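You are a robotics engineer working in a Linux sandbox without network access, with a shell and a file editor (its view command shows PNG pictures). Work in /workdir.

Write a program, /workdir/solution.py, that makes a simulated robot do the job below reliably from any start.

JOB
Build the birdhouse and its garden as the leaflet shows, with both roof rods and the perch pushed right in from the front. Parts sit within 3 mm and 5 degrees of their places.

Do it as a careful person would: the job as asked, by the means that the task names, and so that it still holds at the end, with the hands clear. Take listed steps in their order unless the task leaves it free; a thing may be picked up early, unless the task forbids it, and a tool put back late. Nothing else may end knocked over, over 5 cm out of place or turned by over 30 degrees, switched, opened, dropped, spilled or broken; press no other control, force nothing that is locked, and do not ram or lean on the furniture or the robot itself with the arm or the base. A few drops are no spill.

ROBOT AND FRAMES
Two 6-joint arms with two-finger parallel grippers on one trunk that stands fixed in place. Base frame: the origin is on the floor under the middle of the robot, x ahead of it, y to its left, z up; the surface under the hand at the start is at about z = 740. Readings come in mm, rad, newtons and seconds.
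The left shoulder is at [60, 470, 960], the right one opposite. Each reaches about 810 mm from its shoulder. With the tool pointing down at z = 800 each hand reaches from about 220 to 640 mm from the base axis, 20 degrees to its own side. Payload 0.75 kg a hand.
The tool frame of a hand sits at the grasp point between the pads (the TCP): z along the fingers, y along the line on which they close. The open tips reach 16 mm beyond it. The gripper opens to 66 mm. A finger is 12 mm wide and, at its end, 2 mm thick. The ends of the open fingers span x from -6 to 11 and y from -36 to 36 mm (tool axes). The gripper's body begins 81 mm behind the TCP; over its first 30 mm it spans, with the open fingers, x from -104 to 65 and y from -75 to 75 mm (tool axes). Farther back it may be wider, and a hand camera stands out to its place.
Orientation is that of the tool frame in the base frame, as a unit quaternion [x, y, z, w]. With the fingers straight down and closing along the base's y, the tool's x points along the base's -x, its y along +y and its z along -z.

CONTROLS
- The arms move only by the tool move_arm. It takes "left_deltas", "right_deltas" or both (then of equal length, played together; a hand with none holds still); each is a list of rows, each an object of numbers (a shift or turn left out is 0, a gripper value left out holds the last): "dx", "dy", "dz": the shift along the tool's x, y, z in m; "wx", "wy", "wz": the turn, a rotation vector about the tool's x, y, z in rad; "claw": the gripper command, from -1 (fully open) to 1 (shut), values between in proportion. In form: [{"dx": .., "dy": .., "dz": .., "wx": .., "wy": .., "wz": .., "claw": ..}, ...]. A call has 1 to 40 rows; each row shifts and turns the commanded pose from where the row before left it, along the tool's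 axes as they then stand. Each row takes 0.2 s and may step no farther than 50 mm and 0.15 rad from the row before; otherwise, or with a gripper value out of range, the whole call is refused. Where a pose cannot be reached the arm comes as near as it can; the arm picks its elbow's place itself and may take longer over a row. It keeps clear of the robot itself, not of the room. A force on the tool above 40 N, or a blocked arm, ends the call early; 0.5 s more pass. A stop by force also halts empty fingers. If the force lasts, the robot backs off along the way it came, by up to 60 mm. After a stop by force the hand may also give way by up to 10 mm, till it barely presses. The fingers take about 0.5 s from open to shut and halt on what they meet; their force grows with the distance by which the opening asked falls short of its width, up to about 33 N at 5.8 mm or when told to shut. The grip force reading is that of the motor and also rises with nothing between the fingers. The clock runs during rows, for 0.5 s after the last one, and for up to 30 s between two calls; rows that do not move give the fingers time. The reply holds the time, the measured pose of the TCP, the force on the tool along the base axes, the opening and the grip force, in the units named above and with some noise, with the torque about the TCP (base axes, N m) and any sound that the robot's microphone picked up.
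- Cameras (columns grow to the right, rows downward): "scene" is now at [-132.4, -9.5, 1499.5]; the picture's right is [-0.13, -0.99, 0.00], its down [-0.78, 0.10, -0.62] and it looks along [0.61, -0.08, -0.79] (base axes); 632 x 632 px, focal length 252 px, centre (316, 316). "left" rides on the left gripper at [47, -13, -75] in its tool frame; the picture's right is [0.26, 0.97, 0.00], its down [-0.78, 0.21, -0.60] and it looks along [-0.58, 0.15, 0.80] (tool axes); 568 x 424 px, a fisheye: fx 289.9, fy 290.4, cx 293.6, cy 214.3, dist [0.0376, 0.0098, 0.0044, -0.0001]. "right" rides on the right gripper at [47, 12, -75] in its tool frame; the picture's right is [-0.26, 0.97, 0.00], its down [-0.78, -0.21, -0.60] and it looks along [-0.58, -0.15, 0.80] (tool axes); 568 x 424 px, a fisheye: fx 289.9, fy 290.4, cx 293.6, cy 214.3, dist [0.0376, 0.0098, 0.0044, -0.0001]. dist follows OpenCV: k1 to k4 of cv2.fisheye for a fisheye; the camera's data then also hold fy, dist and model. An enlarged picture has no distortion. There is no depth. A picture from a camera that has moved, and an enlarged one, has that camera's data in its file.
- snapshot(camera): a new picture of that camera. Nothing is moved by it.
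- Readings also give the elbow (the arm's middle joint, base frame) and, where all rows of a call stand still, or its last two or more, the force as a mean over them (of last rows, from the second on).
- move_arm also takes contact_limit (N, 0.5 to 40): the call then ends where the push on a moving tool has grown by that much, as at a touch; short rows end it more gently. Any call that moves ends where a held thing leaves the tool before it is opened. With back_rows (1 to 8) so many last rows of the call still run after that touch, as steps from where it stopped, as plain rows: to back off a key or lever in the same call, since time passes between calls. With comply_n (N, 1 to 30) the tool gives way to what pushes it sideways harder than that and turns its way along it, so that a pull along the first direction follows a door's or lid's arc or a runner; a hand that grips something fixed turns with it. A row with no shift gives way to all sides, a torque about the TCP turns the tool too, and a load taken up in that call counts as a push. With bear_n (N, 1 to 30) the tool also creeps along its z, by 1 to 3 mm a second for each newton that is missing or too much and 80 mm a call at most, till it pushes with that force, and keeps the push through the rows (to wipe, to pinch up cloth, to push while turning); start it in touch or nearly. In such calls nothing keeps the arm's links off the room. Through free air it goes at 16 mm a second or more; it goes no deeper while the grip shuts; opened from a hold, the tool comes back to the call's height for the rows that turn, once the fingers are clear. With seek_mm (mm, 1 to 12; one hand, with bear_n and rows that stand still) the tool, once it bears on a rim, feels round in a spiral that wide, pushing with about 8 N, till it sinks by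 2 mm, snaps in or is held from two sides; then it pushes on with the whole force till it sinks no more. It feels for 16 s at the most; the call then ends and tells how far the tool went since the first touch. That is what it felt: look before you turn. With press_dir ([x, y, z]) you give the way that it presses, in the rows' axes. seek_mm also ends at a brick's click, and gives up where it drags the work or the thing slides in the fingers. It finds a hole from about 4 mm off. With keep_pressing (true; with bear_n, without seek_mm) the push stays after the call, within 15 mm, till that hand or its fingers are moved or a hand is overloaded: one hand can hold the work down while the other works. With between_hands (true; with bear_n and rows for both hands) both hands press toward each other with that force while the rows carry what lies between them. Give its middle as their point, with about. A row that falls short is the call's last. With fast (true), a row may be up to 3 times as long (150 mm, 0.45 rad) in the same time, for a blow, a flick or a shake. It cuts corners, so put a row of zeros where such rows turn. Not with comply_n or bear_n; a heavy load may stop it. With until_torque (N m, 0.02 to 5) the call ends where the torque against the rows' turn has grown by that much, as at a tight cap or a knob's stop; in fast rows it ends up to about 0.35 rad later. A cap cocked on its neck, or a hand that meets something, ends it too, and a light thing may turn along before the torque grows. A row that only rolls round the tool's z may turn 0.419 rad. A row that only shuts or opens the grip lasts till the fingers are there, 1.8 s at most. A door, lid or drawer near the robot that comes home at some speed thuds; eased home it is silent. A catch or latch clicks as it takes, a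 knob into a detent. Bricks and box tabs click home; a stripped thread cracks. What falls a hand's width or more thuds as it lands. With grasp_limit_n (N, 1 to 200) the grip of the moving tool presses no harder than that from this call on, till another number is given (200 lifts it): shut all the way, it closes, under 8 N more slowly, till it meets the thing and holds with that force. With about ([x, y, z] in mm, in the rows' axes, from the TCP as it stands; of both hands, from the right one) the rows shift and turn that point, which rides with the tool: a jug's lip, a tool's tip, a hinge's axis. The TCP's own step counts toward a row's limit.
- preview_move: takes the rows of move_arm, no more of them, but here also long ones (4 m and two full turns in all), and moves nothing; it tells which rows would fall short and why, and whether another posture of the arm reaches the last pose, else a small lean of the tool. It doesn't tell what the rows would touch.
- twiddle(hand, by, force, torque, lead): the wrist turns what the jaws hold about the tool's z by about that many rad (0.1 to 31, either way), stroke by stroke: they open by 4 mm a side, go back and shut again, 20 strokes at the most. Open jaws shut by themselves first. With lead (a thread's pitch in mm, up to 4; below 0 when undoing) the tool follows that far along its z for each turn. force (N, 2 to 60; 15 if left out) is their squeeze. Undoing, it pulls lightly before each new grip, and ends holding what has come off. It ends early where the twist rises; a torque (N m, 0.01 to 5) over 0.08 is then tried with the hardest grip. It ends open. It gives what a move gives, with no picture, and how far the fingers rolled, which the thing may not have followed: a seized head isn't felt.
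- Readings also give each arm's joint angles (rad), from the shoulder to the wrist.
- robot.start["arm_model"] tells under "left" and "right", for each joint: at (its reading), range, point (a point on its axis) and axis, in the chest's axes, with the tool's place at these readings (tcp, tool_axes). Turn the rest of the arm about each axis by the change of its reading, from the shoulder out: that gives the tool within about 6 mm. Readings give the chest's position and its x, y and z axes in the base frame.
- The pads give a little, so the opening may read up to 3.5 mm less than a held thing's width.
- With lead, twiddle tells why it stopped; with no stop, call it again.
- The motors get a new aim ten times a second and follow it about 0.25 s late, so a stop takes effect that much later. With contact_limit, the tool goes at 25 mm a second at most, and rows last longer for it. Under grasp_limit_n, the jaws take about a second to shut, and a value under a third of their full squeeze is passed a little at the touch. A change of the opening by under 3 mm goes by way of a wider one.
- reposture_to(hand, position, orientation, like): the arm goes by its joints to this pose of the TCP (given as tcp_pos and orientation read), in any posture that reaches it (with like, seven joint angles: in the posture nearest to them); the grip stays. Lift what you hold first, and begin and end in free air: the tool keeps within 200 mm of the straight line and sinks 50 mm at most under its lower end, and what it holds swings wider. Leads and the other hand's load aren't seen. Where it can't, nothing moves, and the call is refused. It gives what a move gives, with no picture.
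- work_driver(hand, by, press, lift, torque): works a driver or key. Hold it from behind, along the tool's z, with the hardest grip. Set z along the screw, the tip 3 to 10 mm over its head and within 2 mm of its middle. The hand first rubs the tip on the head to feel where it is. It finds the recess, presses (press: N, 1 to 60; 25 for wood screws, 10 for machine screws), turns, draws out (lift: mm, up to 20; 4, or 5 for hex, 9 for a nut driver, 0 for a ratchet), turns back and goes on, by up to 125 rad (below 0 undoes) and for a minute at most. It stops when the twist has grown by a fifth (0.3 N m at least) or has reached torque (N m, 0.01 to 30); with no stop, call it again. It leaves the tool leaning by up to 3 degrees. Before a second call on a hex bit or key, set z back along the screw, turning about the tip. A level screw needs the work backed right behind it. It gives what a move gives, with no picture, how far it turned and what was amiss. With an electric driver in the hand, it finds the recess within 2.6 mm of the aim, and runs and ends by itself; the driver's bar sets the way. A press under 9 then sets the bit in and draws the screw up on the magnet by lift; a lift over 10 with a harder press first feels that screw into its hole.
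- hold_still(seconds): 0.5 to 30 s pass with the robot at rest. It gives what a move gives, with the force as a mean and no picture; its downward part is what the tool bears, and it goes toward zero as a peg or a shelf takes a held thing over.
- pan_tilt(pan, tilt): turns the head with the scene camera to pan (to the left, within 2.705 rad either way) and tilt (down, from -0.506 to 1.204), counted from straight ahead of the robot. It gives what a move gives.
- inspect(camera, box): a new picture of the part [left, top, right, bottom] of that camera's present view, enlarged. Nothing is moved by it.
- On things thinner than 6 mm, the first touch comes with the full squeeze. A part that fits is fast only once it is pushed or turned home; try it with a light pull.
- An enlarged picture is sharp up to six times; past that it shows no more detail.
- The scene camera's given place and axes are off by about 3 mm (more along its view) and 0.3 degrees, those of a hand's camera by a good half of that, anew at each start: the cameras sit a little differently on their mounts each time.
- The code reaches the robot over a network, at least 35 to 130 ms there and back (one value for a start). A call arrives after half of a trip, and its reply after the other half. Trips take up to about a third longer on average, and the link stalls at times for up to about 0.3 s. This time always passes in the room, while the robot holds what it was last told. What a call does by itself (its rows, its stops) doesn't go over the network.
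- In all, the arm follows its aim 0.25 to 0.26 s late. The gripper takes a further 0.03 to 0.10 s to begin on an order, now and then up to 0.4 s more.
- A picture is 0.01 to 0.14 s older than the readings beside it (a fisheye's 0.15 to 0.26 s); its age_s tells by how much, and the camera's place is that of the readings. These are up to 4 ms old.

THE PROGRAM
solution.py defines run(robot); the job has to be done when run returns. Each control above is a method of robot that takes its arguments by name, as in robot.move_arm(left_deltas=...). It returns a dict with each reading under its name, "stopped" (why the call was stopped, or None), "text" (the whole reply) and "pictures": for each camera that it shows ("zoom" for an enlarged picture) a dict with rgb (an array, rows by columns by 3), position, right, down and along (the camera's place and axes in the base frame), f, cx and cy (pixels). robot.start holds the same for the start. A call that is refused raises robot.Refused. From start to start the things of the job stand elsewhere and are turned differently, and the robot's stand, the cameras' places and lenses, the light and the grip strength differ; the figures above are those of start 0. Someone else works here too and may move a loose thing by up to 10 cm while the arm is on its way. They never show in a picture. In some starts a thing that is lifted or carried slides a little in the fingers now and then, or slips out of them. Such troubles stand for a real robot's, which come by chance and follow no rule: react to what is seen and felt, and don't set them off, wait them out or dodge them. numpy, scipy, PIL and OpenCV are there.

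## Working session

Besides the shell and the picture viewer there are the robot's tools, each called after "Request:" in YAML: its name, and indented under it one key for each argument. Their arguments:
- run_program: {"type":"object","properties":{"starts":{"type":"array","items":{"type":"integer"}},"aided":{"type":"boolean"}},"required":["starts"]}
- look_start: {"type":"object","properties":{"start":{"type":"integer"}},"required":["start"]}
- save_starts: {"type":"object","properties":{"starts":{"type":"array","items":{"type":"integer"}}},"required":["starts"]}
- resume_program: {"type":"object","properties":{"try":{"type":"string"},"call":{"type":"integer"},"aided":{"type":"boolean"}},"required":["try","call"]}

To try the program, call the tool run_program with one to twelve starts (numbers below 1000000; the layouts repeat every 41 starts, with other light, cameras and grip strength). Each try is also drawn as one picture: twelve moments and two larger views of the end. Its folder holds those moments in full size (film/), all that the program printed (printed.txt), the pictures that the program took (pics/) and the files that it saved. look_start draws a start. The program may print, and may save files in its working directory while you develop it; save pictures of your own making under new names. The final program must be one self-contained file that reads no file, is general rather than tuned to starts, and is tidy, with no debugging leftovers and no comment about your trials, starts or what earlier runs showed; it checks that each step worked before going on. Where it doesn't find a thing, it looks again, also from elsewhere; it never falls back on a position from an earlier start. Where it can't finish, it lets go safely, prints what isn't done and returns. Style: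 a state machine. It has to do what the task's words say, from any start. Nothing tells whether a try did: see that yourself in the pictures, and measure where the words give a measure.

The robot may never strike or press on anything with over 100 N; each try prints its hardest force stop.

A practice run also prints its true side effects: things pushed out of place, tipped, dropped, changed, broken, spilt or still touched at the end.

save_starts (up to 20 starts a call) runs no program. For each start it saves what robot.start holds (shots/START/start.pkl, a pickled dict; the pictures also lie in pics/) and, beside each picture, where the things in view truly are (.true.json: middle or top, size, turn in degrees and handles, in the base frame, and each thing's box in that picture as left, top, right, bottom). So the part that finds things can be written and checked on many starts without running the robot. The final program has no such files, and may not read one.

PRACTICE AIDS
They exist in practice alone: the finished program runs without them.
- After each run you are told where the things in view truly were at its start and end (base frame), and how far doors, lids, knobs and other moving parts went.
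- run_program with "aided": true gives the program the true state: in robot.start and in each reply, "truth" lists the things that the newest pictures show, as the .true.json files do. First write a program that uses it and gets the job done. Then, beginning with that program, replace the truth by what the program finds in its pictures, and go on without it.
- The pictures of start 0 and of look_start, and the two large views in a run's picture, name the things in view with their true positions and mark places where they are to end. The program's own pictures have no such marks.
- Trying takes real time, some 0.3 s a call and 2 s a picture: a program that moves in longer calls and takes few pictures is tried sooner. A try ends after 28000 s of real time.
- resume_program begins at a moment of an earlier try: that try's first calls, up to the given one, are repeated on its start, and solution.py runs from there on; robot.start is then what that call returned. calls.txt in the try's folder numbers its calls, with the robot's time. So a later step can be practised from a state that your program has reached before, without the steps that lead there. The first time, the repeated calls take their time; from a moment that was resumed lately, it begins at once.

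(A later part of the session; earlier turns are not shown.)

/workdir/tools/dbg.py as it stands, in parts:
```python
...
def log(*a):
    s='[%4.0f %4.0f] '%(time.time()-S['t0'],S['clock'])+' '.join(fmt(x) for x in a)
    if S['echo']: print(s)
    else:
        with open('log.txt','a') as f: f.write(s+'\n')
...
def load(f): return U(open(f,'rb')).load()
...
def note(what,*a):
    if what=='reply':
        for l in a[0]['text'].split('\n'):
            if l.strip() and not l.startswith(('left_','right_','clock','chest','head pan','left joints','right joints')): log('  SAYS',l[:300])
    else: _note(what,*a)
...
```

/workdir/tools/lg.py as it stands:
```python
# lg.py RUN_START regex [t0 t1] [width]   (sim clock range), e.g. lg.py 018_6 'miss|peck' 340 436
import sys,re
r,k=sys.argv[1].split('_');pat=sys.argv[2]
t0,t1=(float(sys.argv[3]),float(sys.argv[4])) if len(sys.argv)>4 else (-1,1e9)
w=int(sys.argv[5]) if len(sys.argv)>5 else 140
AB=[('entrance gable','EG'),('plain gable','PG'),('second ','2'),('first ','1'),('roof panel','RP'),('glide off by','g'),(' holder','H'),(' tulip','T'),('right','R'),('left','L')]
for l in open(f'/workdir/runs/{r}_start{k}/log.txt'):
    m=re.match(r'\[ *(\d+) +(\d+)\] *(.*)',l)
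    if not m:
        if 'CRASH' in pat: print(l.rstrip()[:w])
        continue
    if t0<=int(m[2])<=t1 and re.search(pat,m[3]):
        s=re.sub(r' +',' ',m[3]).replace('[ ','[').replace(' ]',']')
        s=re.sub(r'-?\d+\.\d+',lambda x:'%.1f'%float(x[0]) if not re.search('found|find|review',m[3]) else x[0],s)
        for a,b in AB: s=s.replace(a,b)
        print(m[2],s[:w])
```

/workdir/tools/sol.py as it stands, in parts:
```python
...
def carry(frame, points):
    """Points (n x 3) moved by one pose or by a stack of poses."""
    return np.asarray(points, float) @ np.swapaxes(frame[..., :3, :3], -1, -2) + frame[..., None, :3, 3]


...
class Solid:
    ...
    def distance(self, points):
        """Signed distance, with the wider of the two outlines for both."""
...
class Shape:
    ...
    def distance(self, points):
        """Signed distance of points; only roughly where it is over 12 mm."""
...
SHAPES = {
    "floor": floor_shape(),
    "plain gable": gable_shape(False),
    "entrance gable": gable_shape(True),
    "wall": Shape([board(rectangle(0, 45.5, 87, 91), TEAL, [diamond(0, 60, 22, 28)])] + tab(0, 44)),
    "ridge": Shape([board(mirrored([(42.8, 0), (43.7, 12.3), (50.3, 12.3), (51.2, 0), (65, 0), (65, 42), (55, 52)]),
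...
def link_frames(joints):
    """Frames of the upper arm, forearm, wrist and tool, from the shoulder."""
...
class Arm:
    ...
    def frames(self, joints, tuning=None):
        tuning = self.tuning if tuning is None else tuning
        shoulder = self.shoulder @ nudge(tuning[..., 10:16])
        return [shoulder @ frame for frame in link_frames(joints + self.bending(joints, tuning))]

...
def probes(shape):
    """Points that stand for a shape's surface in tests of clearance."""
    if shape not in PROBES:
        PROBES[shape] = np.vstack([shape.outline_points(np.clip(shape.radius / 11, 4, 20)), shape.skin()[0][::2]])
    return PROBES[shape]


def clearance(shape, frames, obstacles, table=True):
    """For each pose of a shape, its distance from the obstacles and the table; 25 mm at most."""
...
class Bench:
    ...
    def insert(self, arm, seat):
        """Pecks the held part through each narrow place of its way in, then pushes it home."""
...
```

```bash
cd /workdir; for s in 6 14 19 1 0 9; do echo == $s; tail -1 runs/019_start$s/log.txt | cut -c1-40; python3 tools/lg.py 019_$s 'SETBACK|SAYS|review|LEANS|REPOS|route short' | cut -c1-150; done
```

```text
== 6
[1495  758] STATE verify call 590
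68 review doubts perch 7.60 0.40 0.68
104 review doubts perch 7.60 0.42 0.76
145 review doubts perch 7.60 0.43 0.80
188 review doubts perch 7.90 0.42 0.66
232 LEANS front gable True
258 review doubts perch 7.30 0.44 0.69
298 review doubts perch 7.30 0.41 0.54
340 review doubts perch 8.90 0.42 0.59
387 review doubts perch 8.90 0.45 0.63
422 review doubts perch 7.30 0.43 0.73
534 review doubts perch 7.90 0.40 0.74
534 review doubts perch 7.60 0.45 0.62
== 14
[1615  858] STATE verify call 628
== 19
[1716  890] SETBACK seek the yellow tuli
86 SETBACK arrange the floor is not seen where it should be
92 review doubts floor 107.00 0.00 0.11
255 LEANS back gable True
255 LEANS front gable True
424 route short by 1.8 [13.8 12.0]
632 route short by 1.9 [12.0 15.]
693 SETBACK seek the yellowT is nowhere to be seen
720 SETBACK seek the yellowT is nowhere to be seen
748 SETBACK seek the yellowT is nowhere to be seen
776 SETBACK seek the yellowT is nowhere to be seen
804 SETBACK seek the yellowT is nowhere to be seen
835 SETBACK seek the yellowT is nowhere to be seen
863 SETBACK seek the yellowT is nowhere to be seen
890 SETBACK seek the yellowT is nowhere to be seen
== 1
[1793  935] STATE verify call 692
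128 review doubts perch 6.30 0.44 0.09
169 review doubts perch 7.30 0.39 0.13
214 review doubts perch 7.30 0.40 0.10
254 review doubts perch 7.30 0.40 0.13
286 review doubts perch 6.30 0.43 0.07
327 review doubts perch 7.30 0.41 0.11
368 LEANS back gable True
368 review doubts perch 7.30 0.39 0.04
391 review doubts perch 7.30 0.39 0.10
442 review doubts perch 7.30 0.40 0.09
481 review doubts perch 7.30 0.40 0.13
481 review doubts perch 7.30 0.39 0.13
714 SAYS L hand out of reach, approached as far as the arm can: row 1 (row 1: the arm would meet the robot's body; short by 2.0 mm and 0.0 rad)
714 SAYS L hand out of reach, approached as far as the arm can: row 1 (row 1: the arm would meet the robot's body; short by 4.0 mm and 0.0 rad)
715 SAYS L hand out of reach, approached as far as the arm can: row 1 (row 1: the arm would meet the robot's body; short by 6.0 mm and 0.0 rad)
718 SAYS L hand out of reach, approached as far as the arm can: row 1 (row 1: the arm would meet the robot's body; short by 6.0 mm and 0.0 rad)
720 SAYS L hand out of reach, approached as far as the arm can: row 4 (row 4: the arm would meet the robot's body; short by 2.0 mm and 0.0 rad)
725 SAYS L hand out of reach, approached as far as the arm can: row 1 (row 1: the arm would meet the robot's body; short by 9.0 mm and 0.0 rad)
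733 SAYS L hand out of reach, approached as far as the arm can: row 2 (row 2: the arm would meet the robot's body; short by 0.0 mm and 0.0 rad)
734 SAYS L hand out of reach, approached as far as the arm can: row 1 (row 1: the arm would meet the robot's body; short by 6.0 mm and 0.0 rad)
737 SAYS L hand out of reach, approached as far as the arm can: row 1 (row 1: the arm would meet the robot's body; short by 11.0 mm and 0.0 rad)
744 SAYS L hand out of reach, approached as far as the arm can: row 1 (row 1: the arm would meet the robot's body; short by 1.0 mm and 0.0 rad)
744 SAYS L hand out of reach, approached as far as the arm can: row 1 (row 1: the arm would meet the robot's body; short by 4.0 mm and 0.0 rad)
746 SAYS L hand out of reach, approached as far as the arm can: row 4 (row 4: the arm would meet the robot's body; short by 2.0 mm and 0.0 rad)
750 SAYS L hand out of reach, approached as far as the arm can: row 1 (row 1: the arm would meet the robot's body; short by 9.0 mm and 0.0 rad)
759 SAYS L hand out of reach, approached as far as the arm can: row 1 (row 1: the arm would meet the robot's body; short by 5.0 mm and 0.0 rad)
== 0
[1819  964]   SAYS stops so far: 1
311 LEANS front gable True
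499 SAYS R hand out of reach, approached as far as the arm can: row 2 (row 2: the arm would meet the robot's body; short by 1.0 mm and 0.0 rad)
500 SAYS R hand out of reach, approached as far as the arm can: row 1 (row 1: the arm would meet the robot's body; short by 4.0 mm and 0.0 rad)
500 SAYS R hand out of reach, approached as far as the arm can: row 1 (row 1: the arm would meet the robot's body; short by 9.0 mm and 0.0 rad)
501 SAYS R hand out of reach, approached as far as the arm can: row 1 (row 1: the arm would meet the robot's body; short by 10.0 mm and 0.0 rad)
502 SAYS R hand out of reach, approached as far as the arm can: row 1 (row 1: the arm would meet the robot's body; short by 10.0 mm and 0.0 rad)
504 SAYS R hand out of reach, approached as far as the arm can: row 1 (row 1: the arm would meet the robot's body; short by 13.0 mm and 0.0 rad)
505 SAYS R hand out of reach, approached as far as the arm can: row 1 (row 1: the arm would meet the robot's body; short by 13.0 mm and 0.0 rad)
506 SAYS R hand out of reach, approached as far as the arm can: row 1 (row 1: the arm would meet the robot's body; short by 13.0 mm and 0.0 rad)
507 SAYS R hand out of reach, approached as far as the arm can: row 1 (row 1: the arm would meet the robot's body; short by 13.0 mm and 0.0 rad)
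507 SAYS stops so far: 1
507 SAYS stopped in row 1 (R hand): the arm was blocked (hand on the robot's body); the commanded pose is now the measured one
507 SETBACK place the R arm was stopped: stopped in row 1 (R hand): the arm was blocked (hand on the robot's body); the commanded pose is now th
508 SAYS R hand out of reach, approached as far as the arm can: row 1 (row 1: the arm would meet the robot's body; short by 2.0 mm and 0.0 rad)
508 SAYS stops so far: 1
515 SAYS stops so far: 1
516 SAYS stops so far: 1
519 SAYS stops so far: 1
522 SAYS stops so far: 1
524 SAYS stops so far: 1
525 SAYS stops so far: 1
526 SAYS stops so far: 1
528 SAYS stops so far: 1
530 SAYS stops so far: 1
532 SAYS stops so far: 1
534 SAYS stops so far: 1
538 SAYS stops so far: 1
540 SAYS stops so far: 1
543 SAYS stops so far: 1
546 SAYS stops so far: 1
548 SAYS stops so far: 1
549 SAYS stops so far: 1
550 SAYS stops so far: 1
552 SAYS stops so far: 1
554 SAYS stops so far: 1
558 SAYS stops so far: 1
560 SAYS stops so far: 1
566 SAYS stops so far: 1
569 SAYS stops so far: 1
571 SAYS stops so far: 1
572 SAYS stops so far: 1
575 SAYS stops so far: 1
576 SAYS stops so far: 1
578 SAYS stops so far: 1
582 SAYS stops so far: 1
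585 SAYS stops so far: 1
587 SAYS stops so far: 1
588 SAYS stops so far: 1
592 SAYS stops so far: 1
594 SAYS stops so far: 1
595 SAYS stops so far: 1
597 SAYS stops so far: 1
606 SAYS stops so far: 1
607 SAYS stops so far: 1
610 SAYS stops so far: 1
611 SAYS stops so far: 1
612 SAYS stops so far: 1
614 SAYS stops so far: 1
616 SAYS stops so far: 1
621 SAYS stops so far: 1
627 SAYS stops so far: 1
630 SAYS stops so far: 1
631 SAYS stops so far: 1
636 SAYS stops so far: 1
638 SAYS stops so far: 1
644 SAYS stops so far: 1
647 SAYS stops so far: 1
649 SAYS stops so far: 1
652 SAYS stops so far: 1
654 SAYS stops so far: 1
656 SAYS stops so far: 1
658 SAYS stops so far: 1
669 SAYS stops so far: 1
670 SAYS stops so far: 1
672 SAYS stops so far: 1
674 SAYS stops so far: 1
676 SAYS stops so far: 1
677 SAYS stops so far: 1
679 SAYS stops so far: 1
685 SAYS stops so far: 1
686 SAYS stops so far: 1
689 SAYS stops so far: 1
692 SAYS stops so far: 1
694 SAYS stops so far: 1
695 SAYS stops so far: 1
696 SAYS stops so far: 1
698 SAYS stops so far: 1
699 SAYS stops so far: 1
700 SAYS stops so far: 1
702 SAYS stops so far: 1
708 SAYS stops so far: 1
709 SAYS stops so far: 1
716 SAYS stops so far: 1
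719 SAYS stops so far: 1
721 SAYS stops so far: 1
722 SAYS stops so far: 1
724 SAYS stops so far: 1
727 SAYS stops so far: 1
729 SAYS stops so far: 1
731 SAYS stops so far: 1
732 SAYS stops so far: 1
734 SAYS stops so far: 1
737 SAYS stops so far: 1
740 SAYS stops so far: 1
742 SAYS stops so far: 1
745 SAYS stops so far: 1
748 SAYS stops so far: 1
749 SAYS stops so far: 1
751 SAYS stops so far: 1
751 SETBACK check the perch does not sit R
757 SAYS stops so far: 1
762 SAYS stops so far: 1
767 SAYS stops so far: 1
769 SAYS stops so far: 1
770 SAYS stops so far: 1
776 SAYS stops so far: 1
779 SAYS stops so far: 1
781 SAYS stops so far: 1
782 SAYS stops so far: 1
785 SAYS stops so far: 1
788 SAYS stops so far: 1
789 SAYS stops so far: 1
791 SAYS stops so far: 1
798 SAYS stops so far: 1
799 SAYS stops so far: 1
801 SAYS stops so far: 1
804 SAYS stops so far: 1
807 SAYS stops so far: 1
809 SAYS stops so far: 1
810 SAYS stops so far: 1
812 SAYS stops so far: 1
813 SAYS stops so far: 1
819 SAYS stops so far: 1
822 SAYS stops so far: 1
823 SAYS stops so far: 1
825 SAYS stops so far: 1
826 SAYS stops so far: 1
828 SAYS stops so far: 1
829 SAYS stops so far: 1
832 SAYS stops so far: 1
833 SAYS stops so far: 1
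835 SAYS stops so far: 1
840 SAYS stops so far: 1
841 SAYS stops so far: 1
843 SAYS stops so far: 1
845 SAYS stops so far: 1
846 SAYS stops so far: 1
848 SAYS stops so far: 1
850 SAYS stops so far: 1
855 SAYS stops so far: 1
858 SAYS stops so far: 1
860 SAYS stops so far: 1
861 SAYS stops so far: 1
863 SAYS stops so far: 1
864 SAYS stops so far: 1
866 SAYS stops so far: 1
868 SAYS stops so far: 1
869 SAYS stops so far: 1
871 SAYS stops so far: 1
874 SAYS stops so far: 1
879 SAYS stops so far: 1
884 SAYS stops so far: 1
886 SAYS stops so far: 1
889 SAYS stops so far: 1
890 SAYS stops so far: 1
892 SAYS stops so far: 1
893 SAYS stops so far: 1
900 SAYS stops so far: 1
902 SAYS stops so far: 1
904 SAYS stops so far: 1
905 SAYS stops so far: 1
907 SAYS stops so far: 1
908 SAYS stops so far: 1
910 SAYS stops so far: 1
912 SAYS stops so far: 1
913 SAYS stops so far: 1
915 SAYS stops so far: 1
919 SAYS stops so far: 1
921 SAYS stops so far: 1
923 SAYS stops so far: 1
925 SAYS stops so far: 1
926 SAYS stops so far: 1
928 SAYS stops so far: 1
930 SAYS stops so far: 1
937 SAYS stops so far: 1
940 SAYS stops so far: 1
941 SAYS stops so far: 1
943 SAYS stops so far: 1
945 SAYS stops so far: 1
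946 SAYS stops so far: 1
948 SAYS stops so far: 1
955 SAYS stops so far: 1
960 SAYS stops so far: 1
964 SAYS stops so far: 1
== 9
[1266  620] SETBACK choose no hand can b
531 SETBACK pick the fingers are held up short of the perch
538 review doubts rod rest 69.60 0.22 1.28
538 review doubts perch 14.00 0.00 0.01
587 SETBACK check the perch is not seen where it should be
611 SETBACK pick the perch is not seen where it should be
620 SETBACK choose no hand can bring the perch to its place
620 SETBACK choose no hand can bring the perch to its place
620 SETBACK choose no hand can bring the perch to its place
620 SETBACK choose no hand can bring the perch to its place
620 SETBACK choose no hand can bring the perch to its place
```

View /workdir/runs/019_start6/film.png

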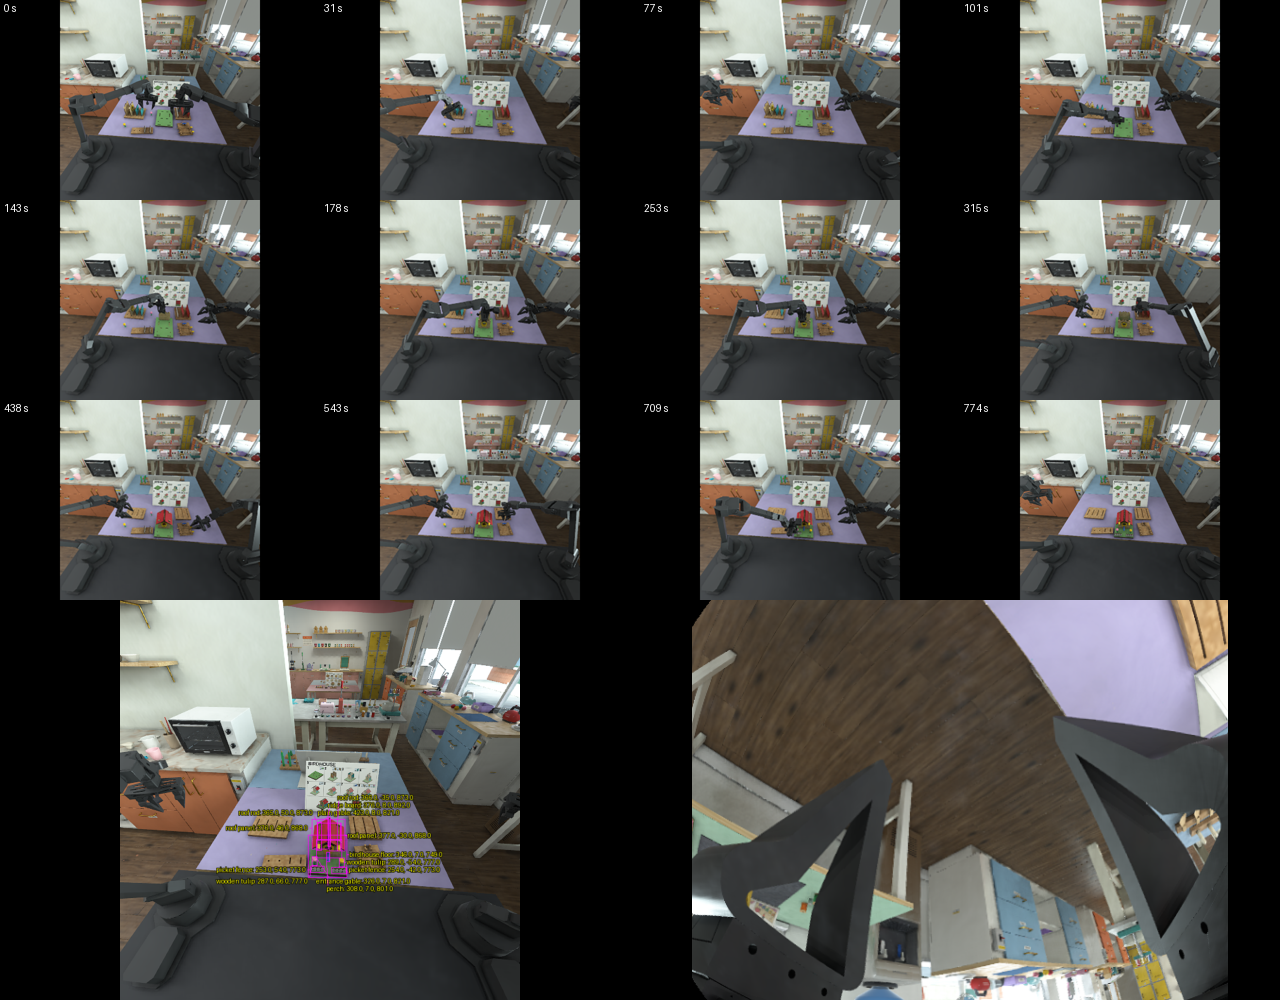

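```bash
cd /workdir && sed -i "s/'left joints','right joints')/'left joints','right joints','stops so far')/" tools/dbg.py && python3 tools/lg.py 019_9 'STATE|SETBACK|plan|surprise|gripped|miss|peck|found|fit|glide' 505 620 170
```

```text
505 g [0.1 0.3 0.0] [0.6 1.9 -1.3] 12.5
505 peck 19 1 [13.8 0.1 0.1]
505 fit 91 1.0s 2rod 148/88% floor 97/91% PG 141/80% EG 203/82% 2wall 80/99% 1wall 19/47% ridge 329/92% 1RP 114/96% 2RP 440/95% 1rod 99/98% | moved 
505 miss L rod [14.0 2.6 1.1] [0.2 -14. -0.2 -1.0 0.1 -0.4] pad [0.9 -9.6 3.1]
508 g [-0.6 -0.8 -0.3] [1.7 4.6 -1.4] 12.5
508 fit 92 1.0s 2rod 166/87% floor 95/87% PG 113/79% EG 166/82% 2wall 68/98% 1wall 18/65% ridge 304/91% 1RP 98/95% 2RP 418/94% 1rod 95/96% | moved floor 1.1mm 0.0d (0.5s), L 
508 miss L rod [-0.6 1.0 0.8] [0.3 0.7 -0.7 0.8 0.1 0.3] pad [1. -9.3 2.9]
514 g [-1.2 1.2 1.1] [1.3 11.6 -0.1] 19.7
514 STATE check call 380
514 fit 93 1.0s 2rod 218/92% floor 61/96% PG 142/78% EG 199/85% 2wall 60/98% 1wall 15/37% ridge 354/88% 1RP 102/97% 2RP 545/93% 1rod 94/96% | moved floor 1.5mm 0.0d (0.7s)
514 miss L rod [-0.2 0.7 0.4] [0.1 0.2 -0.5 0.2 0.1 0.3] pad [-32.0 34.6 -110.1]
514 STATE choose call 383
514 STATE arrange call 384
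514 STATE choose call 384
514 STATE pick call 385
514 plan perch -> perch R cost 2.9 pad [-0. -19. 5.] z [0.5 0.1 -0.9] xz -0.5 flip 1
523 fit 94 0.0s perch 91/94% rod rest 124/88% | moved perch 1.4mm 1.0d (0.8s)
523 surprise [1.6 0.1 -0.8]
525 g [2.4 -0.1 1.0] [1.6 2.1 -1.] 21.8
527 g [0.2 0.9 0.0] [-0.2 0.2 0.9] 21.8
528 g [1.3 4.0 5.5] [0.9 1.4 2.9] 21.5
530 g [1.2 3.9 5.2] [1. 0.5 5.1] 21.5
531 g [1.0 4.0 4.9] [-1. -0.3 6.6] 21.5
531 SETBACK pick the fingers are held up short of the perch
531 STATE recover call 394
533 g [-2.5 -4.7 -7.8] [1.3 4. -2.2] 21.5
538 STATE choose call 396
538 fit 95 0.0s rod rest 162/84% | moved rod rest 1.0mm 1.3d (0.5s)
538 fit 96 0.0s rod rest 165/67% | moved 
538 fit 97 0.0s rod rest 165/36% | moved rod rest 5.2mm 0.0d (1.4s)
538 fit 98 0.0s rod rest 159/37% | moved rod rest 4.5mm 3.4d (1.7s)
538 found rod rest [322.32 -150.49 754.] 3.07 0.83
538 fit 99 0.0s perch 61/62% | moved 
538 fit 100 0.0s perch 38/97% | moved perch 3.9mm 5.4d (1.2s)
538 fit 101 0.0s perch 50/66% | moved perch 4.6mm 2.1d (1.2s)
538 fit 102 0.0s perch 67/56% | moved perch 2.3mm 2.3d (0.7s)
538 fit 103 0.0s perch 53/11% | moved perch 1.1mm 1.1d (0.3s)
538 found perch [380.33 -120.41 756.31] 104.02 0.60
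538 STATE pick call 399
538 plan perch -> perch R cost 1.8 pad [-1. -32. 4.] z [-0.4 0.2 -0.9] xz 0.3 flip 1
545 fit 104 0.1s perch 142/72% rod rest 179/81% | moved perch 5.4mm 13.2d (3.1s)
545 fit 105 0.1s perch 115/25% rod rest 176/79% | moved R hand 1.2mm 0.7d (0.7s), perch 6.0mm 9.4d (0.8s)
545 fit 106 0.1s perch 115/22% rod rest 177/80% | moved R hand 1.6mm 1.0d (0.4s), perch 7.0mm 9.0d (0.4s)
545 surprise [3.9 -0.5 -3.8]
548 g [0.2 -0.1 -1.4] [2.8 1.1 -0.4] 21.5
548 fit 107 0.1s perch 145/78% rod rest 175/83% | moved perch 1.6mm 2.9d (1.1s)
548 surprise [0.4 0.0 -0.3]
550 g [1.0 0.3 2.4] [5. 2.5 0.9] 21.5
551 g [-0.9 -0.7 -2.4] [1.7 1. -2.3] 21.5
553 g [0.5 0.7 0.9] [8.3 4.3 -1.5] 21.5
554 g [-0.0 -0.3 -1.6] [-2.8 -1. -0.6] 21.5
556 g [-0.3 0.9 0.5] [0. 0.2 -1.4] 21.5
557 gripped perch 11.8 [0.1 -1.1 -0.3]
559 g [0.2 0.0 -0.8] [12.4 7.7 -3.6] 11.8
560 g [0.1 0.1 -1.3] [10.9 7.3 -2.7] 11.8
560 STATE bring call 413
567 STATE place call 414
567 fit 108 0.9s perch 154/52% floor 357/84% PG 4/100% EG 415/93% 2wall 80/96% 1wall 1/3% ridge 61/86% 1RP 71/95% 2RP 263/96% 1rod 63/97% 2rod 233/92% | moved 
567 fit 109 0.9s perch 155/52% floor 356/84% PG 4/100% EG 414/93% 2wall 81/96% 1wall 1/17% ridge 61/86% 1RP 71/95% 2RP 262/96% 1rod 63/97% 2rod 234/92% | moved 
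567 fit 110 0.9s perch 157/51% floor 356/84% PG 4/100% EG 413/93% 2wall 81/96% 1wall 1/23% ridge 61/86% 1RP 71/95% 2RP 262/96% 1rod 63/97% 2rod 234/92% | moved 
567 miss perch [32.2 0.5 0.3] [0.1 -32.2 0.5 0.1 0.1 0.2] pad [3.9 -32.3 1.2]
572 g [-0.8 0.0 -1.6] [-0.6 -1.9 -1.5] 11.9
573 g [-0.0 0.6 0.4] [-3.3 -3. 0.6] 11.9
575 g [0.5 -0.1 -0.9] [0.9 0.5 -2.7] 11.9
575 peck 16 1 [10.7 1.0 0.2]
575 fit 111 0.8s perch 105/65% floor 347/81% PG 7/100% EG 415/94% 2wall 72/99% 1wall 1/8% ridge 74/89% 1RP 80/92% 2RP 240/96% 1rod 75/99% 2rod 250/89% | moved 
575 fit 112 0.9s perch 105/65% floor 348/81% PG 7/100% EG 415/94% 2wall 72/99% ridge 74/89% 1RP 80/92% 2RP 240/95% 1rod 75/99% 2rod 250/89% | moved 
575 fit 113 0.8s perch 104/64% floor 348/81% PG 7/100% EG 415/93% 2wall 72/99% ridge 74/89% 1RP 80/92% 2RP 240/95% 1rod 75/99% 2rod 250/89% | moved 
575 miss perch [10.2 1.7 0.2] [0.7 -10.2 -1.4 -0.2 -0.4 -0.1] pad [3.7 -32.5 1.1]
579 g [-1.9 -0.2 -1.1] [-1. -1.5 -1.5] 11.9
579 fit 114 0.8s perch 85/71% floor 352/81% PG 12/83% EG 389/93% 2wall 59/99% 1wall 2/0% ridge 75/78% 1RP 87/48% 2RP 262/67% 1rod 79/75% 2rod 258/72% | moved EG 0.5mm 1.3d (1
579 fit 115 0.9s perch 87/68% floor 351/80% PG 12/90% EG 392/93% 2wall 53/98% 1wall 2/0% ridge 75/78% 1RP 89/75% 2RP 263/66% 1rod 69/74% 2rod 258/72% | moved EG 0.5mm 1.3d (1
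579 fit 116 1.1s perch 87/68% floor 351/80% PG 12/90% EG 392/93% 2wall 53/98% 1wall 2/0% ridge 75/78% 1RP 89/76% 2RP 263/66% 1rod 68/74% 2rod 258/72% | moved EG 0.5mm 1.3d (1
579 miss perch [-0.3 2.2 1.0] [-1.5 0.4 -1.3 -0.5 -0.1 0.9] pad [3.6 -32.0 1.0]
587 g [1.7 0.9 1.3] [3.3 1.9 -2.5] 18.4
587 STATE check call 430
587 fit 117 1.0s perch 105/4% floor 391/79% PG 11/100% EG 429/93% 2wall 75/99% 1wall 14/92% ridge 80/89% 1RP 90/94% 2RP 255/96% 1rod 81/100% 2rod 244/94% | moved perch 1.3mm 
587 fit 118 1.5s perch 79/12% floor 391/79% PG 11/100% EG 428/94% 2wall 73/98% 1wall 13/100% ridge 80/89% 1RP 90/94% 2RP 258/96% 1rod 81/100% 2rod 244/94% | moved perch 12.1m
587 fit 119 1.5s perch 82/19% floor 391/79% PG 11/100% EG 429/94% 2wall 72/98% 1wall 13/100% ridge 80/89% 1RP 89/95% 2RP 258/96% 1rod 81/100% 2rod 244/94% | moved perch 13.0m
587 SETBACK check the perch is not seen where it should be
587 STATE recover call 433
598 STATE choose call 434
598 STATE pick call 435
598 plan perch -> perch L cost 0.3 pad [-0. -32. 5.] z [0.4 0.3 -0.9] xz 0.5 flip 1
611 fit 120 0.4s perch 60/0% floor 258/84% EG 195/98% 2wall 7/100% ridge 16/93% 1RP 13/100% 1rod 21/100% 2rod 12/89% | moved 
611 fit 121 0.4s perch 58/0% floor 258/83% EG 198/98% 2wall 7/100% ridge 16/93% 1RP 13/100% 1rod 21/100% 2rod 12/89% | moved perch 1.7mm 1.9d (0.5s)
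611 fit 122 0.4s perch 58/1% floor 258/83% EG 203/98% 2wall 7/100% ridge 16/93% 1RP 13/100% 1rod 21/100% 2rod 12/89% | moved perch 3.6mm 2.3d (0.5s)
611 SETBACK pick the perch is not seen where it should be
611 STATE recover call 441
620 STATE choose call 442
620 fit 123 0.0s perch 76/91% | moved 
620 fit 124 0.0s perch 53/87% | moved perch 3.2mm 2.0d (0.8s)
620 found perch [313.76 96.57 764.46] 95.50 0.88
620 SETBACK choose no hand can bring the perch to its place
620 STATE recover call 444
620 STATE choose call 444
620 SETBACK choose no hand can bring the perch to its place
620 STATE recover call 445
620 STATE choose call 445
620 SETBACK choose no hand can bring the perch to its place
620 STATE recover call 446
620 STATE choose call 446
620 SETBACK choose no hand can bring the perch to its place
620 STATE recover call 447
620 STATE choose call 447
620 SETBACK choose no hand can bring the perch to its place
```

```bash
cd /workdir && cat tools/fits.py; python3 tools/fits.py 019_9 94 104 108
```

```text
# fits.py RUN_START n n n ... -> v/a.png ; an argument with _ switches the run
import sys,cv2,numpy as np
ims=[]
for a in sys.argv[1:]:
    if '_' in a: r,k=a.split('_');continue
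    ims.append(cv2.imread(f'/workdir/runs/{r}_start{k}/dbg/{int(a):03d}.jpg'))
w=max(i.shape[1] for i in ims)
cv2.imwrite('/workdir/v/a.png',np.vstack([np.pad(i,((0,0),(0,w-i.shape[1]),(0,0))) for i in ims]))
```

View /workdir/v/a.png

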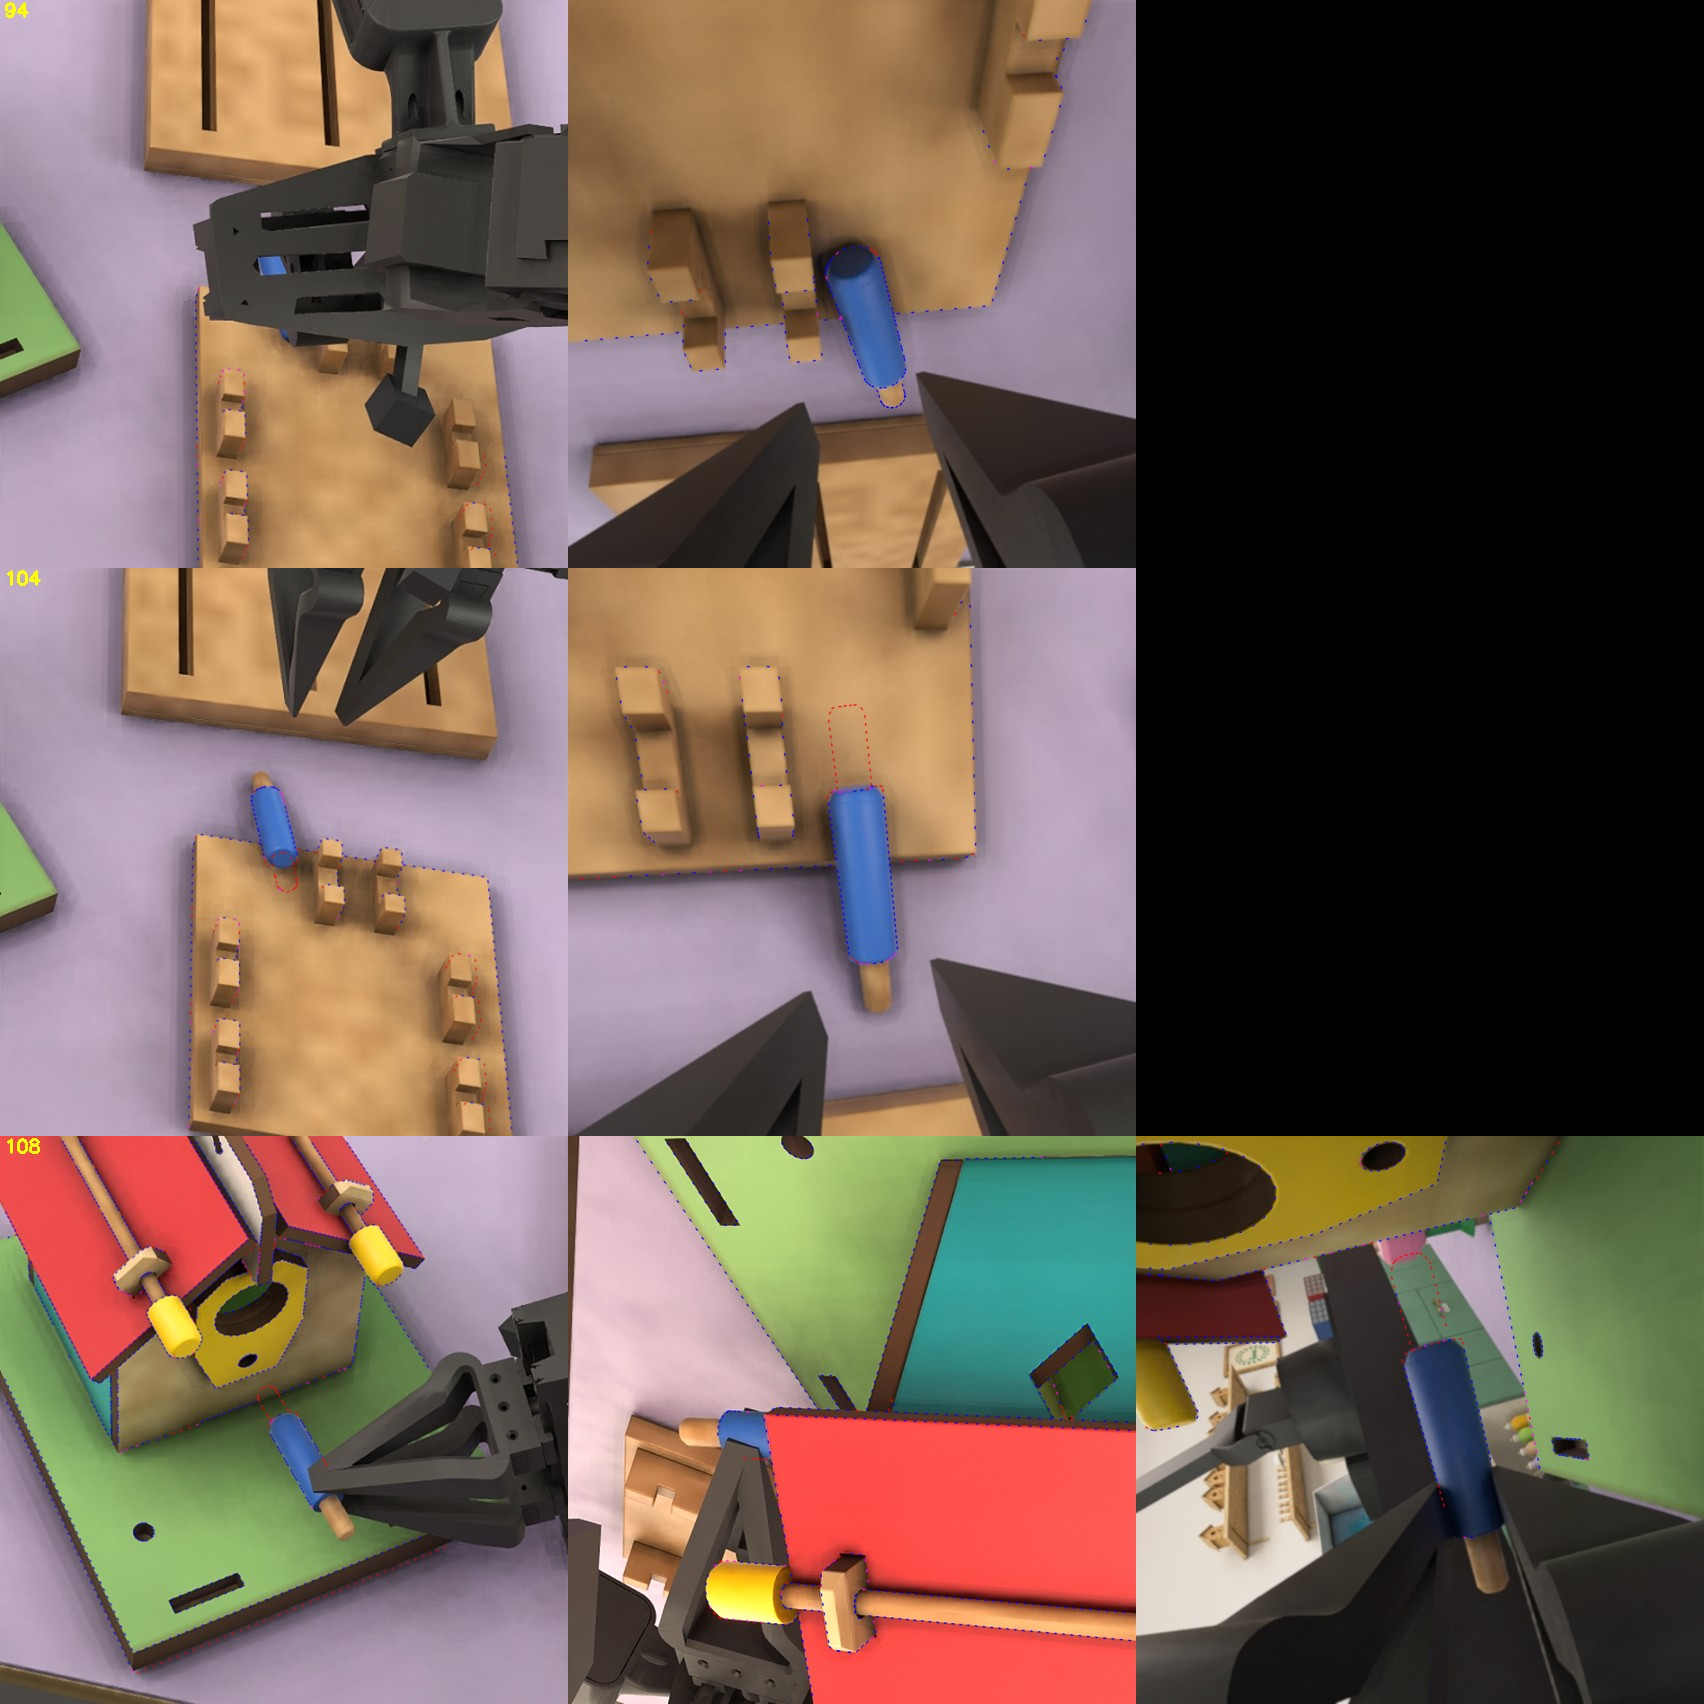

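```bash
cd /workdir && cat > /tmp/a.py <<'E'
import sys; sys.path.insert(0,'tools')
from sol import *
import dbg,glob,re
for run,t0,t1 in (('019_start0',490,512),('019_start1',705,722)):
    calls=[(int(m[1]),m[2],int(m[3])) for l in open(f'runs/{run}/log.txt') if (m:=re.match(r'\[ *\d+ +(\d+)\] STATE (\w+) call (\d+)',l))]
    c=[c for c in calls if t0-25<=c[0]<=t1+25];print(c)
    j=dbg.load(glob.glob(f'runs/{run}/dbg/job_{c[-1][2]:03d}_*')[0])
    for side,started,rows,leads,joints,gain,force,opt in dbg.rows(f'runs/{run}/dbg/moves.rows'):
        a=j.arms[side=='right']
        out=[]
        for name,fr in (('true',a.frames(joints)),('read',[a.shoulder@f for f in link_frames(joints)]),('cmd',[a.shoulder@f for f in link_frames(rows[-1])])):
            out.append([clearance(l.shape,f[None],[j.world.platform],False)[0] for l,f in zip(a.limbs[1:],fr[1:])])
        if np.min(out)<16:
            f=a.frames(joints)[3];p=carry(f,probes(SHAPES['palm']));i=np.argmin(SHAPES['platform'].distance(p))
            print(side,np.array(out)[:,2].round(1),np.min(np.array(out)[:,:2]).round(),probes(SHAPES['palm'])[i].round(),p[i].round(),force)
E
python3 /tmp/a.py | cut -c1-150
```

```text
[(478, 'bring', 346), (490, 'place', 348), (507, 'recover', 364), (508, 'bring', 366), (508, 'pass_on', 366), (534, 'bring', 380), (534, 'pass_on', 38
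right [14.  13.6 12.6] 25.0 [ 29.  76. -78.] [ 204. -444.  818.] [ 1.5 -1.  -3.2]
right [11.2  9.8 10. ] 25.0 [ 29.  76. -78.] [ 201. -429.  809.] [-1.5  0.  -0.1]
right [12.8 14.1 14. ] 25.0 [ 29.  76. -78.] [ 202. -429.  823.] [-0.7  0.4 -1.2]
left [10.4  6.7  5.7] 25.0 [-106.   23.  -84.] [112. -48. 828.] [-1.   3.9 -0.8]
left [8.1 4.3 4.9] 25.0 [-106.   23.  -84.] [128. -46. 826.] [-0.7  1.9 -1. ]
left [8.4 4.6 4.9] 25.0 [-106.   23.  -84.] [127. -46. 826.] [-0.1 -1.1 -0.3]
left [8.4 4.5 4.9] 25.0 [-106.   23.  -84.] [126. -46. 826.] [-1.   3.2 -1.1]
left [8.  4.1 4.9] 25.0 [-106.   23.  -84.] [131. -46. 826.] [-2.6  2.6 -0.1]
left [7.7 3.8 4.1] 25.0 [-106.   23.  -84.] [127. -47. 826.] [ 1.3 -1.3 -1.5]
left [8.9 5.  5.5] 25.0 [-106.   23.  -84.] [126. -45. 827.] [-0.4  2.6 -0.4]
left [9.  5.1 5.5] 25.0 [-106.   23.  -84.] [126. -46. 827.] [-0.3  1.2 -1.1]
left [8.4 4.5 5.5] 25.0 [-106.   23.  -84.] [127. -45. 826.] [ 0.2 -1.8 -2.4]
left [9.2 5.4 5.5] 25.0 [-106.   23.  -84.] [132. -46. 827.] [-1.9  2.6 -1.3]
left [9.6 5.8 5.6] 25.0 [-106.   23.  -84.] [142. -45. 828.] [-1.7 -7.4  0.5]
left [11.8  7.9  8.4] 25.0 [-106.   23.  -84.] [143. -45. 830.] [ -1.7 -12.7   0.7]
left [15.6 11.5 12.2] 25.0 [-106.   23.  -84.] [146. -45. 834.] [-2.4 -4.1 -0.3]
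left [22.1 17.9 15.1] 25.0 [-106.   23.  -84.] [152. -46. 840.] [-2.9 -4.   2.3]
left [19.3 16.2 14.4] 25.0 [ 66.  29. -72.] [199. -42. 835.] [0.7 1.3 0. ]
[(700, 'bring', 494), (707, 'place', 495)]
left [15.9  8.3  7. ] 25.0 [-106.  -23.  -84.] [148.   2. 834.] [-0.9  4.3 -0.5]
left [9.2 2.1 1.7] 25.0 [-106.  -23.  -84.] [159.  10. 827.] [-1.1  5.2 -1.3]
left [8.5 1.7 2. ] 25.0 [-106.  -23.  -84.] [163.  13. 826.] [-0.4 -3.6 -1.5]
left [9.2 2.4 1.5] 25.0 [-106.  -23.  -84.] [162.  12. 827.] [-1.7 10.6  3.5]
left [7.6 0.8 2.4] 25.0 [-106.  -23.  -84.] [162.  12. 826.] [-2.5 10.6  1.9]
left [7.5 0.8 2.4] 25.0 [-106.  -23.  -84.] [162.  12. 826.] [-3.8  9.1  2. ]
left [9.8 2.9 2.4] 25.0 [-106.  -23.  -84.] [161.   9. 828.] [ 0.  -1.9  1.8]
left [7.7 0.6 1.7] 25.0 [-106.  -23.  -84.] [160.  10. 826.] [-2.6  8.   2.2]
left [7.9 0.8 1.7] 25.0 [-106.   23.  -84.] [180. -32. 826.] [-2.1  8.   1.9]
left [7.8 0.7 1.7] 25.0 [-106.  -23.  -84.] [159.  10. 826.] [-0.7  3.6  0.9]
left [ 6.5 -0.4  2. ] 25.0 [-106.  -23.  -84.] [163.  12. 825.] [-1.3 -1.7 -2.1]
left [ 6.5 -0.4 -0.6] 25.0 [-106.   23.  -84.] [181. -30. 824.] [-2.5  5.8 -0.4]
left [7.8 0.8 1.4] 25.0 [-106.  -23.  -84.] [163.  11. 826.] [-0.5 -0.6 -0.9]
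left [7.6 0.8 1.4] 25.0 [-106.  -23.  -84.] [163.  11. 826.] [ 0.2  2.3 -0.7]
left [7.9 0.9 1.4] 25.0 [-106.   23.  -84.] [182. -31. 826.] [ 0.3  0.1 -0.8]
left [8.9 2.  0.9] 25.0 [-106.  -23.  -84.] [161.   9. 827.] [-0.7  3.4  0.6]
left [8.  1.1 0.9] 25.0 [-106.  -23.  -84.] [160.  10. 826.] [ 1.3 -2.7  1.8]
left [7.7 0.7 0.9] 25.0 [-106.  -23.  -84.] [160.  10. 826.] [1.5 0.8 0.1]
left [ 5.  -1.8  1.3] 25.0 [-106.   23.  -84.] [181. -28. 823.] [-1.8  1.  -1.7]
left [ 5.1 -1.8 -2.1] 25.0 [-106.   23.  -84.] [181. -28. 823.] [-0.8  1.5 -1.2]
left [7.1 0.2 1.5] 25.0 [-106.   23.  -84.] [182. -30. 825.] [-1.9 -0.6 -2.4]
left [9.3 2.4 1.5] 25.0 [-106.  -23.  -84.] [163.  10. 827.] [-0.3 -3.2 -1. ]
left [8.3 1.3 1.5] 25.0 [-106.  -23.  -84.] [162.  11. 826.] [-0.1 -2.1 -0.4]
left [8.4 1.4 1.2] 25.0 [-106.  -23.  -84.] [163.  11. 826.] [-2.9  9.2  1.6]
left [7.8 0.9 1.2] 25.0 [-106.  -23.  -84.] [163.  11. 826.] [-2.2  8.8  1.9]
left [9.1 2.3 1.2] 25.0 [-106.  -23.  -84.] [163.   8. 827.] [-0.1 -2.1  1.2]
left [ 5.1 -1.7  1.6] 25.0 [-106.   23.  -84.] [182. -30. 823.] [-2.6  7.7 -0.7]
left [ 5.4 -1.3 -2. ] 25.0 [-106.  -23.  -84.] [163.  11. 823.] [-3.2  9.8  1.4]
left [ 6.2 -0.5  1.4] 25.0 [-106.  -23.  -84.] [163.  10. 824.] [-1.  -1.6 -0.7]
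left [8.9 2.1 1.4] 25.0 [-106.  -23.  -84.] [164.   8. 827.] [ 0.4 -3.7  0.4]
left [ 6.6 -0.2  1.4] 25.0 [-106.   23.  -84.] [182. -31. 825.] [ 0.5 -0.3 -0.9]
left [7.  0.1 1. ] 25.0 [-106.  -23.  -84.] [161.  10. 825.] [-0.2 -1.  -0.7]
left [9.  2.2 1. ] 25.0 [-106.  -23.  -84.] [161.   9. 827.] [ 0.5 -2.7  0.7]
left [9.  2.1 1. ] 25.0 [-106.  -23.  -84.] [161.   9. 827.] [-1.   6.3  2.2]
left [6.8 0.2 1.4] 25.0 [-106.   23.  -84.] [184. -29. 825.] [-0.3  1.3  2.1]
left [9.1 2.4 4.3] 25.0 [-106.  -12.  -84.] [178.   7. 827.] [-1.6 -0.1  1.8]
left [15.1  8.7  9.3] 25.0 [-106.  -23.  -84.] [179.  18. 833.] [-0.2 -7.4  2.8]
left [14.8  8.5  8.7] 25.0 [-106.  -23.  -84.] [179.  17. 833.] [ 0.1  -1.35  1.4 ]
left [19.6 15.1 15. ] 25.0 [ 66. -29. -72.] [194.  89. 837.] [-0.6  3.3 -0.6]
left [16.5 12.5 10.8] 25.0 [ 66. -29. -72.] [194.  88. 834.] [-1.1  4.   1.5]
left [16.6 12.1 12.5] 25.0 [ 66. -29. -72.] [194.  88. 834.] [-1.07  2.87 -1.09]
left [14.1  9.6 10.2] 25.0 [-106.  -23.  -84.] [197.  -1. 830.] [ 0.7 -2.1 -1.4]
left [8.3 5.2 5.5] 25.0 [-106.  -23.  -84.] [196.  -1. 823.] [-1.5  4.  -1.4]
left [7.4 4.5 3.8] 25.0 [-106.  -23.  -84.] [197.  -1. 820.] [-1.2  3.9  0.5]
left [7.3 4.4 4.5] 25.0 [-106.  -26.  -87.] [195.   1. 822.] [-1.67  5.52 -1.38]
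left [15.6 12.1 12.2] 25.0 [ 66.  32. -75.] [203. -13. 826.] [ 0.4 -1.  -2.4]
left [14.5 11.7 10.8] 25.0 [ 66.  32. -75.] [204. -14. 823.] [-0.3 -2.3  2.7]
left [14.5 11.7 11.7] 25.0 [ 66.  32. -75.] [204. -14. 823.] [-0.71  4.44 -1.05]
left [24.6 18.5 15.8] 25.0 [ 66.  12. -72.] [185.  60. 843.] [-2.6  7.   0.9]
```

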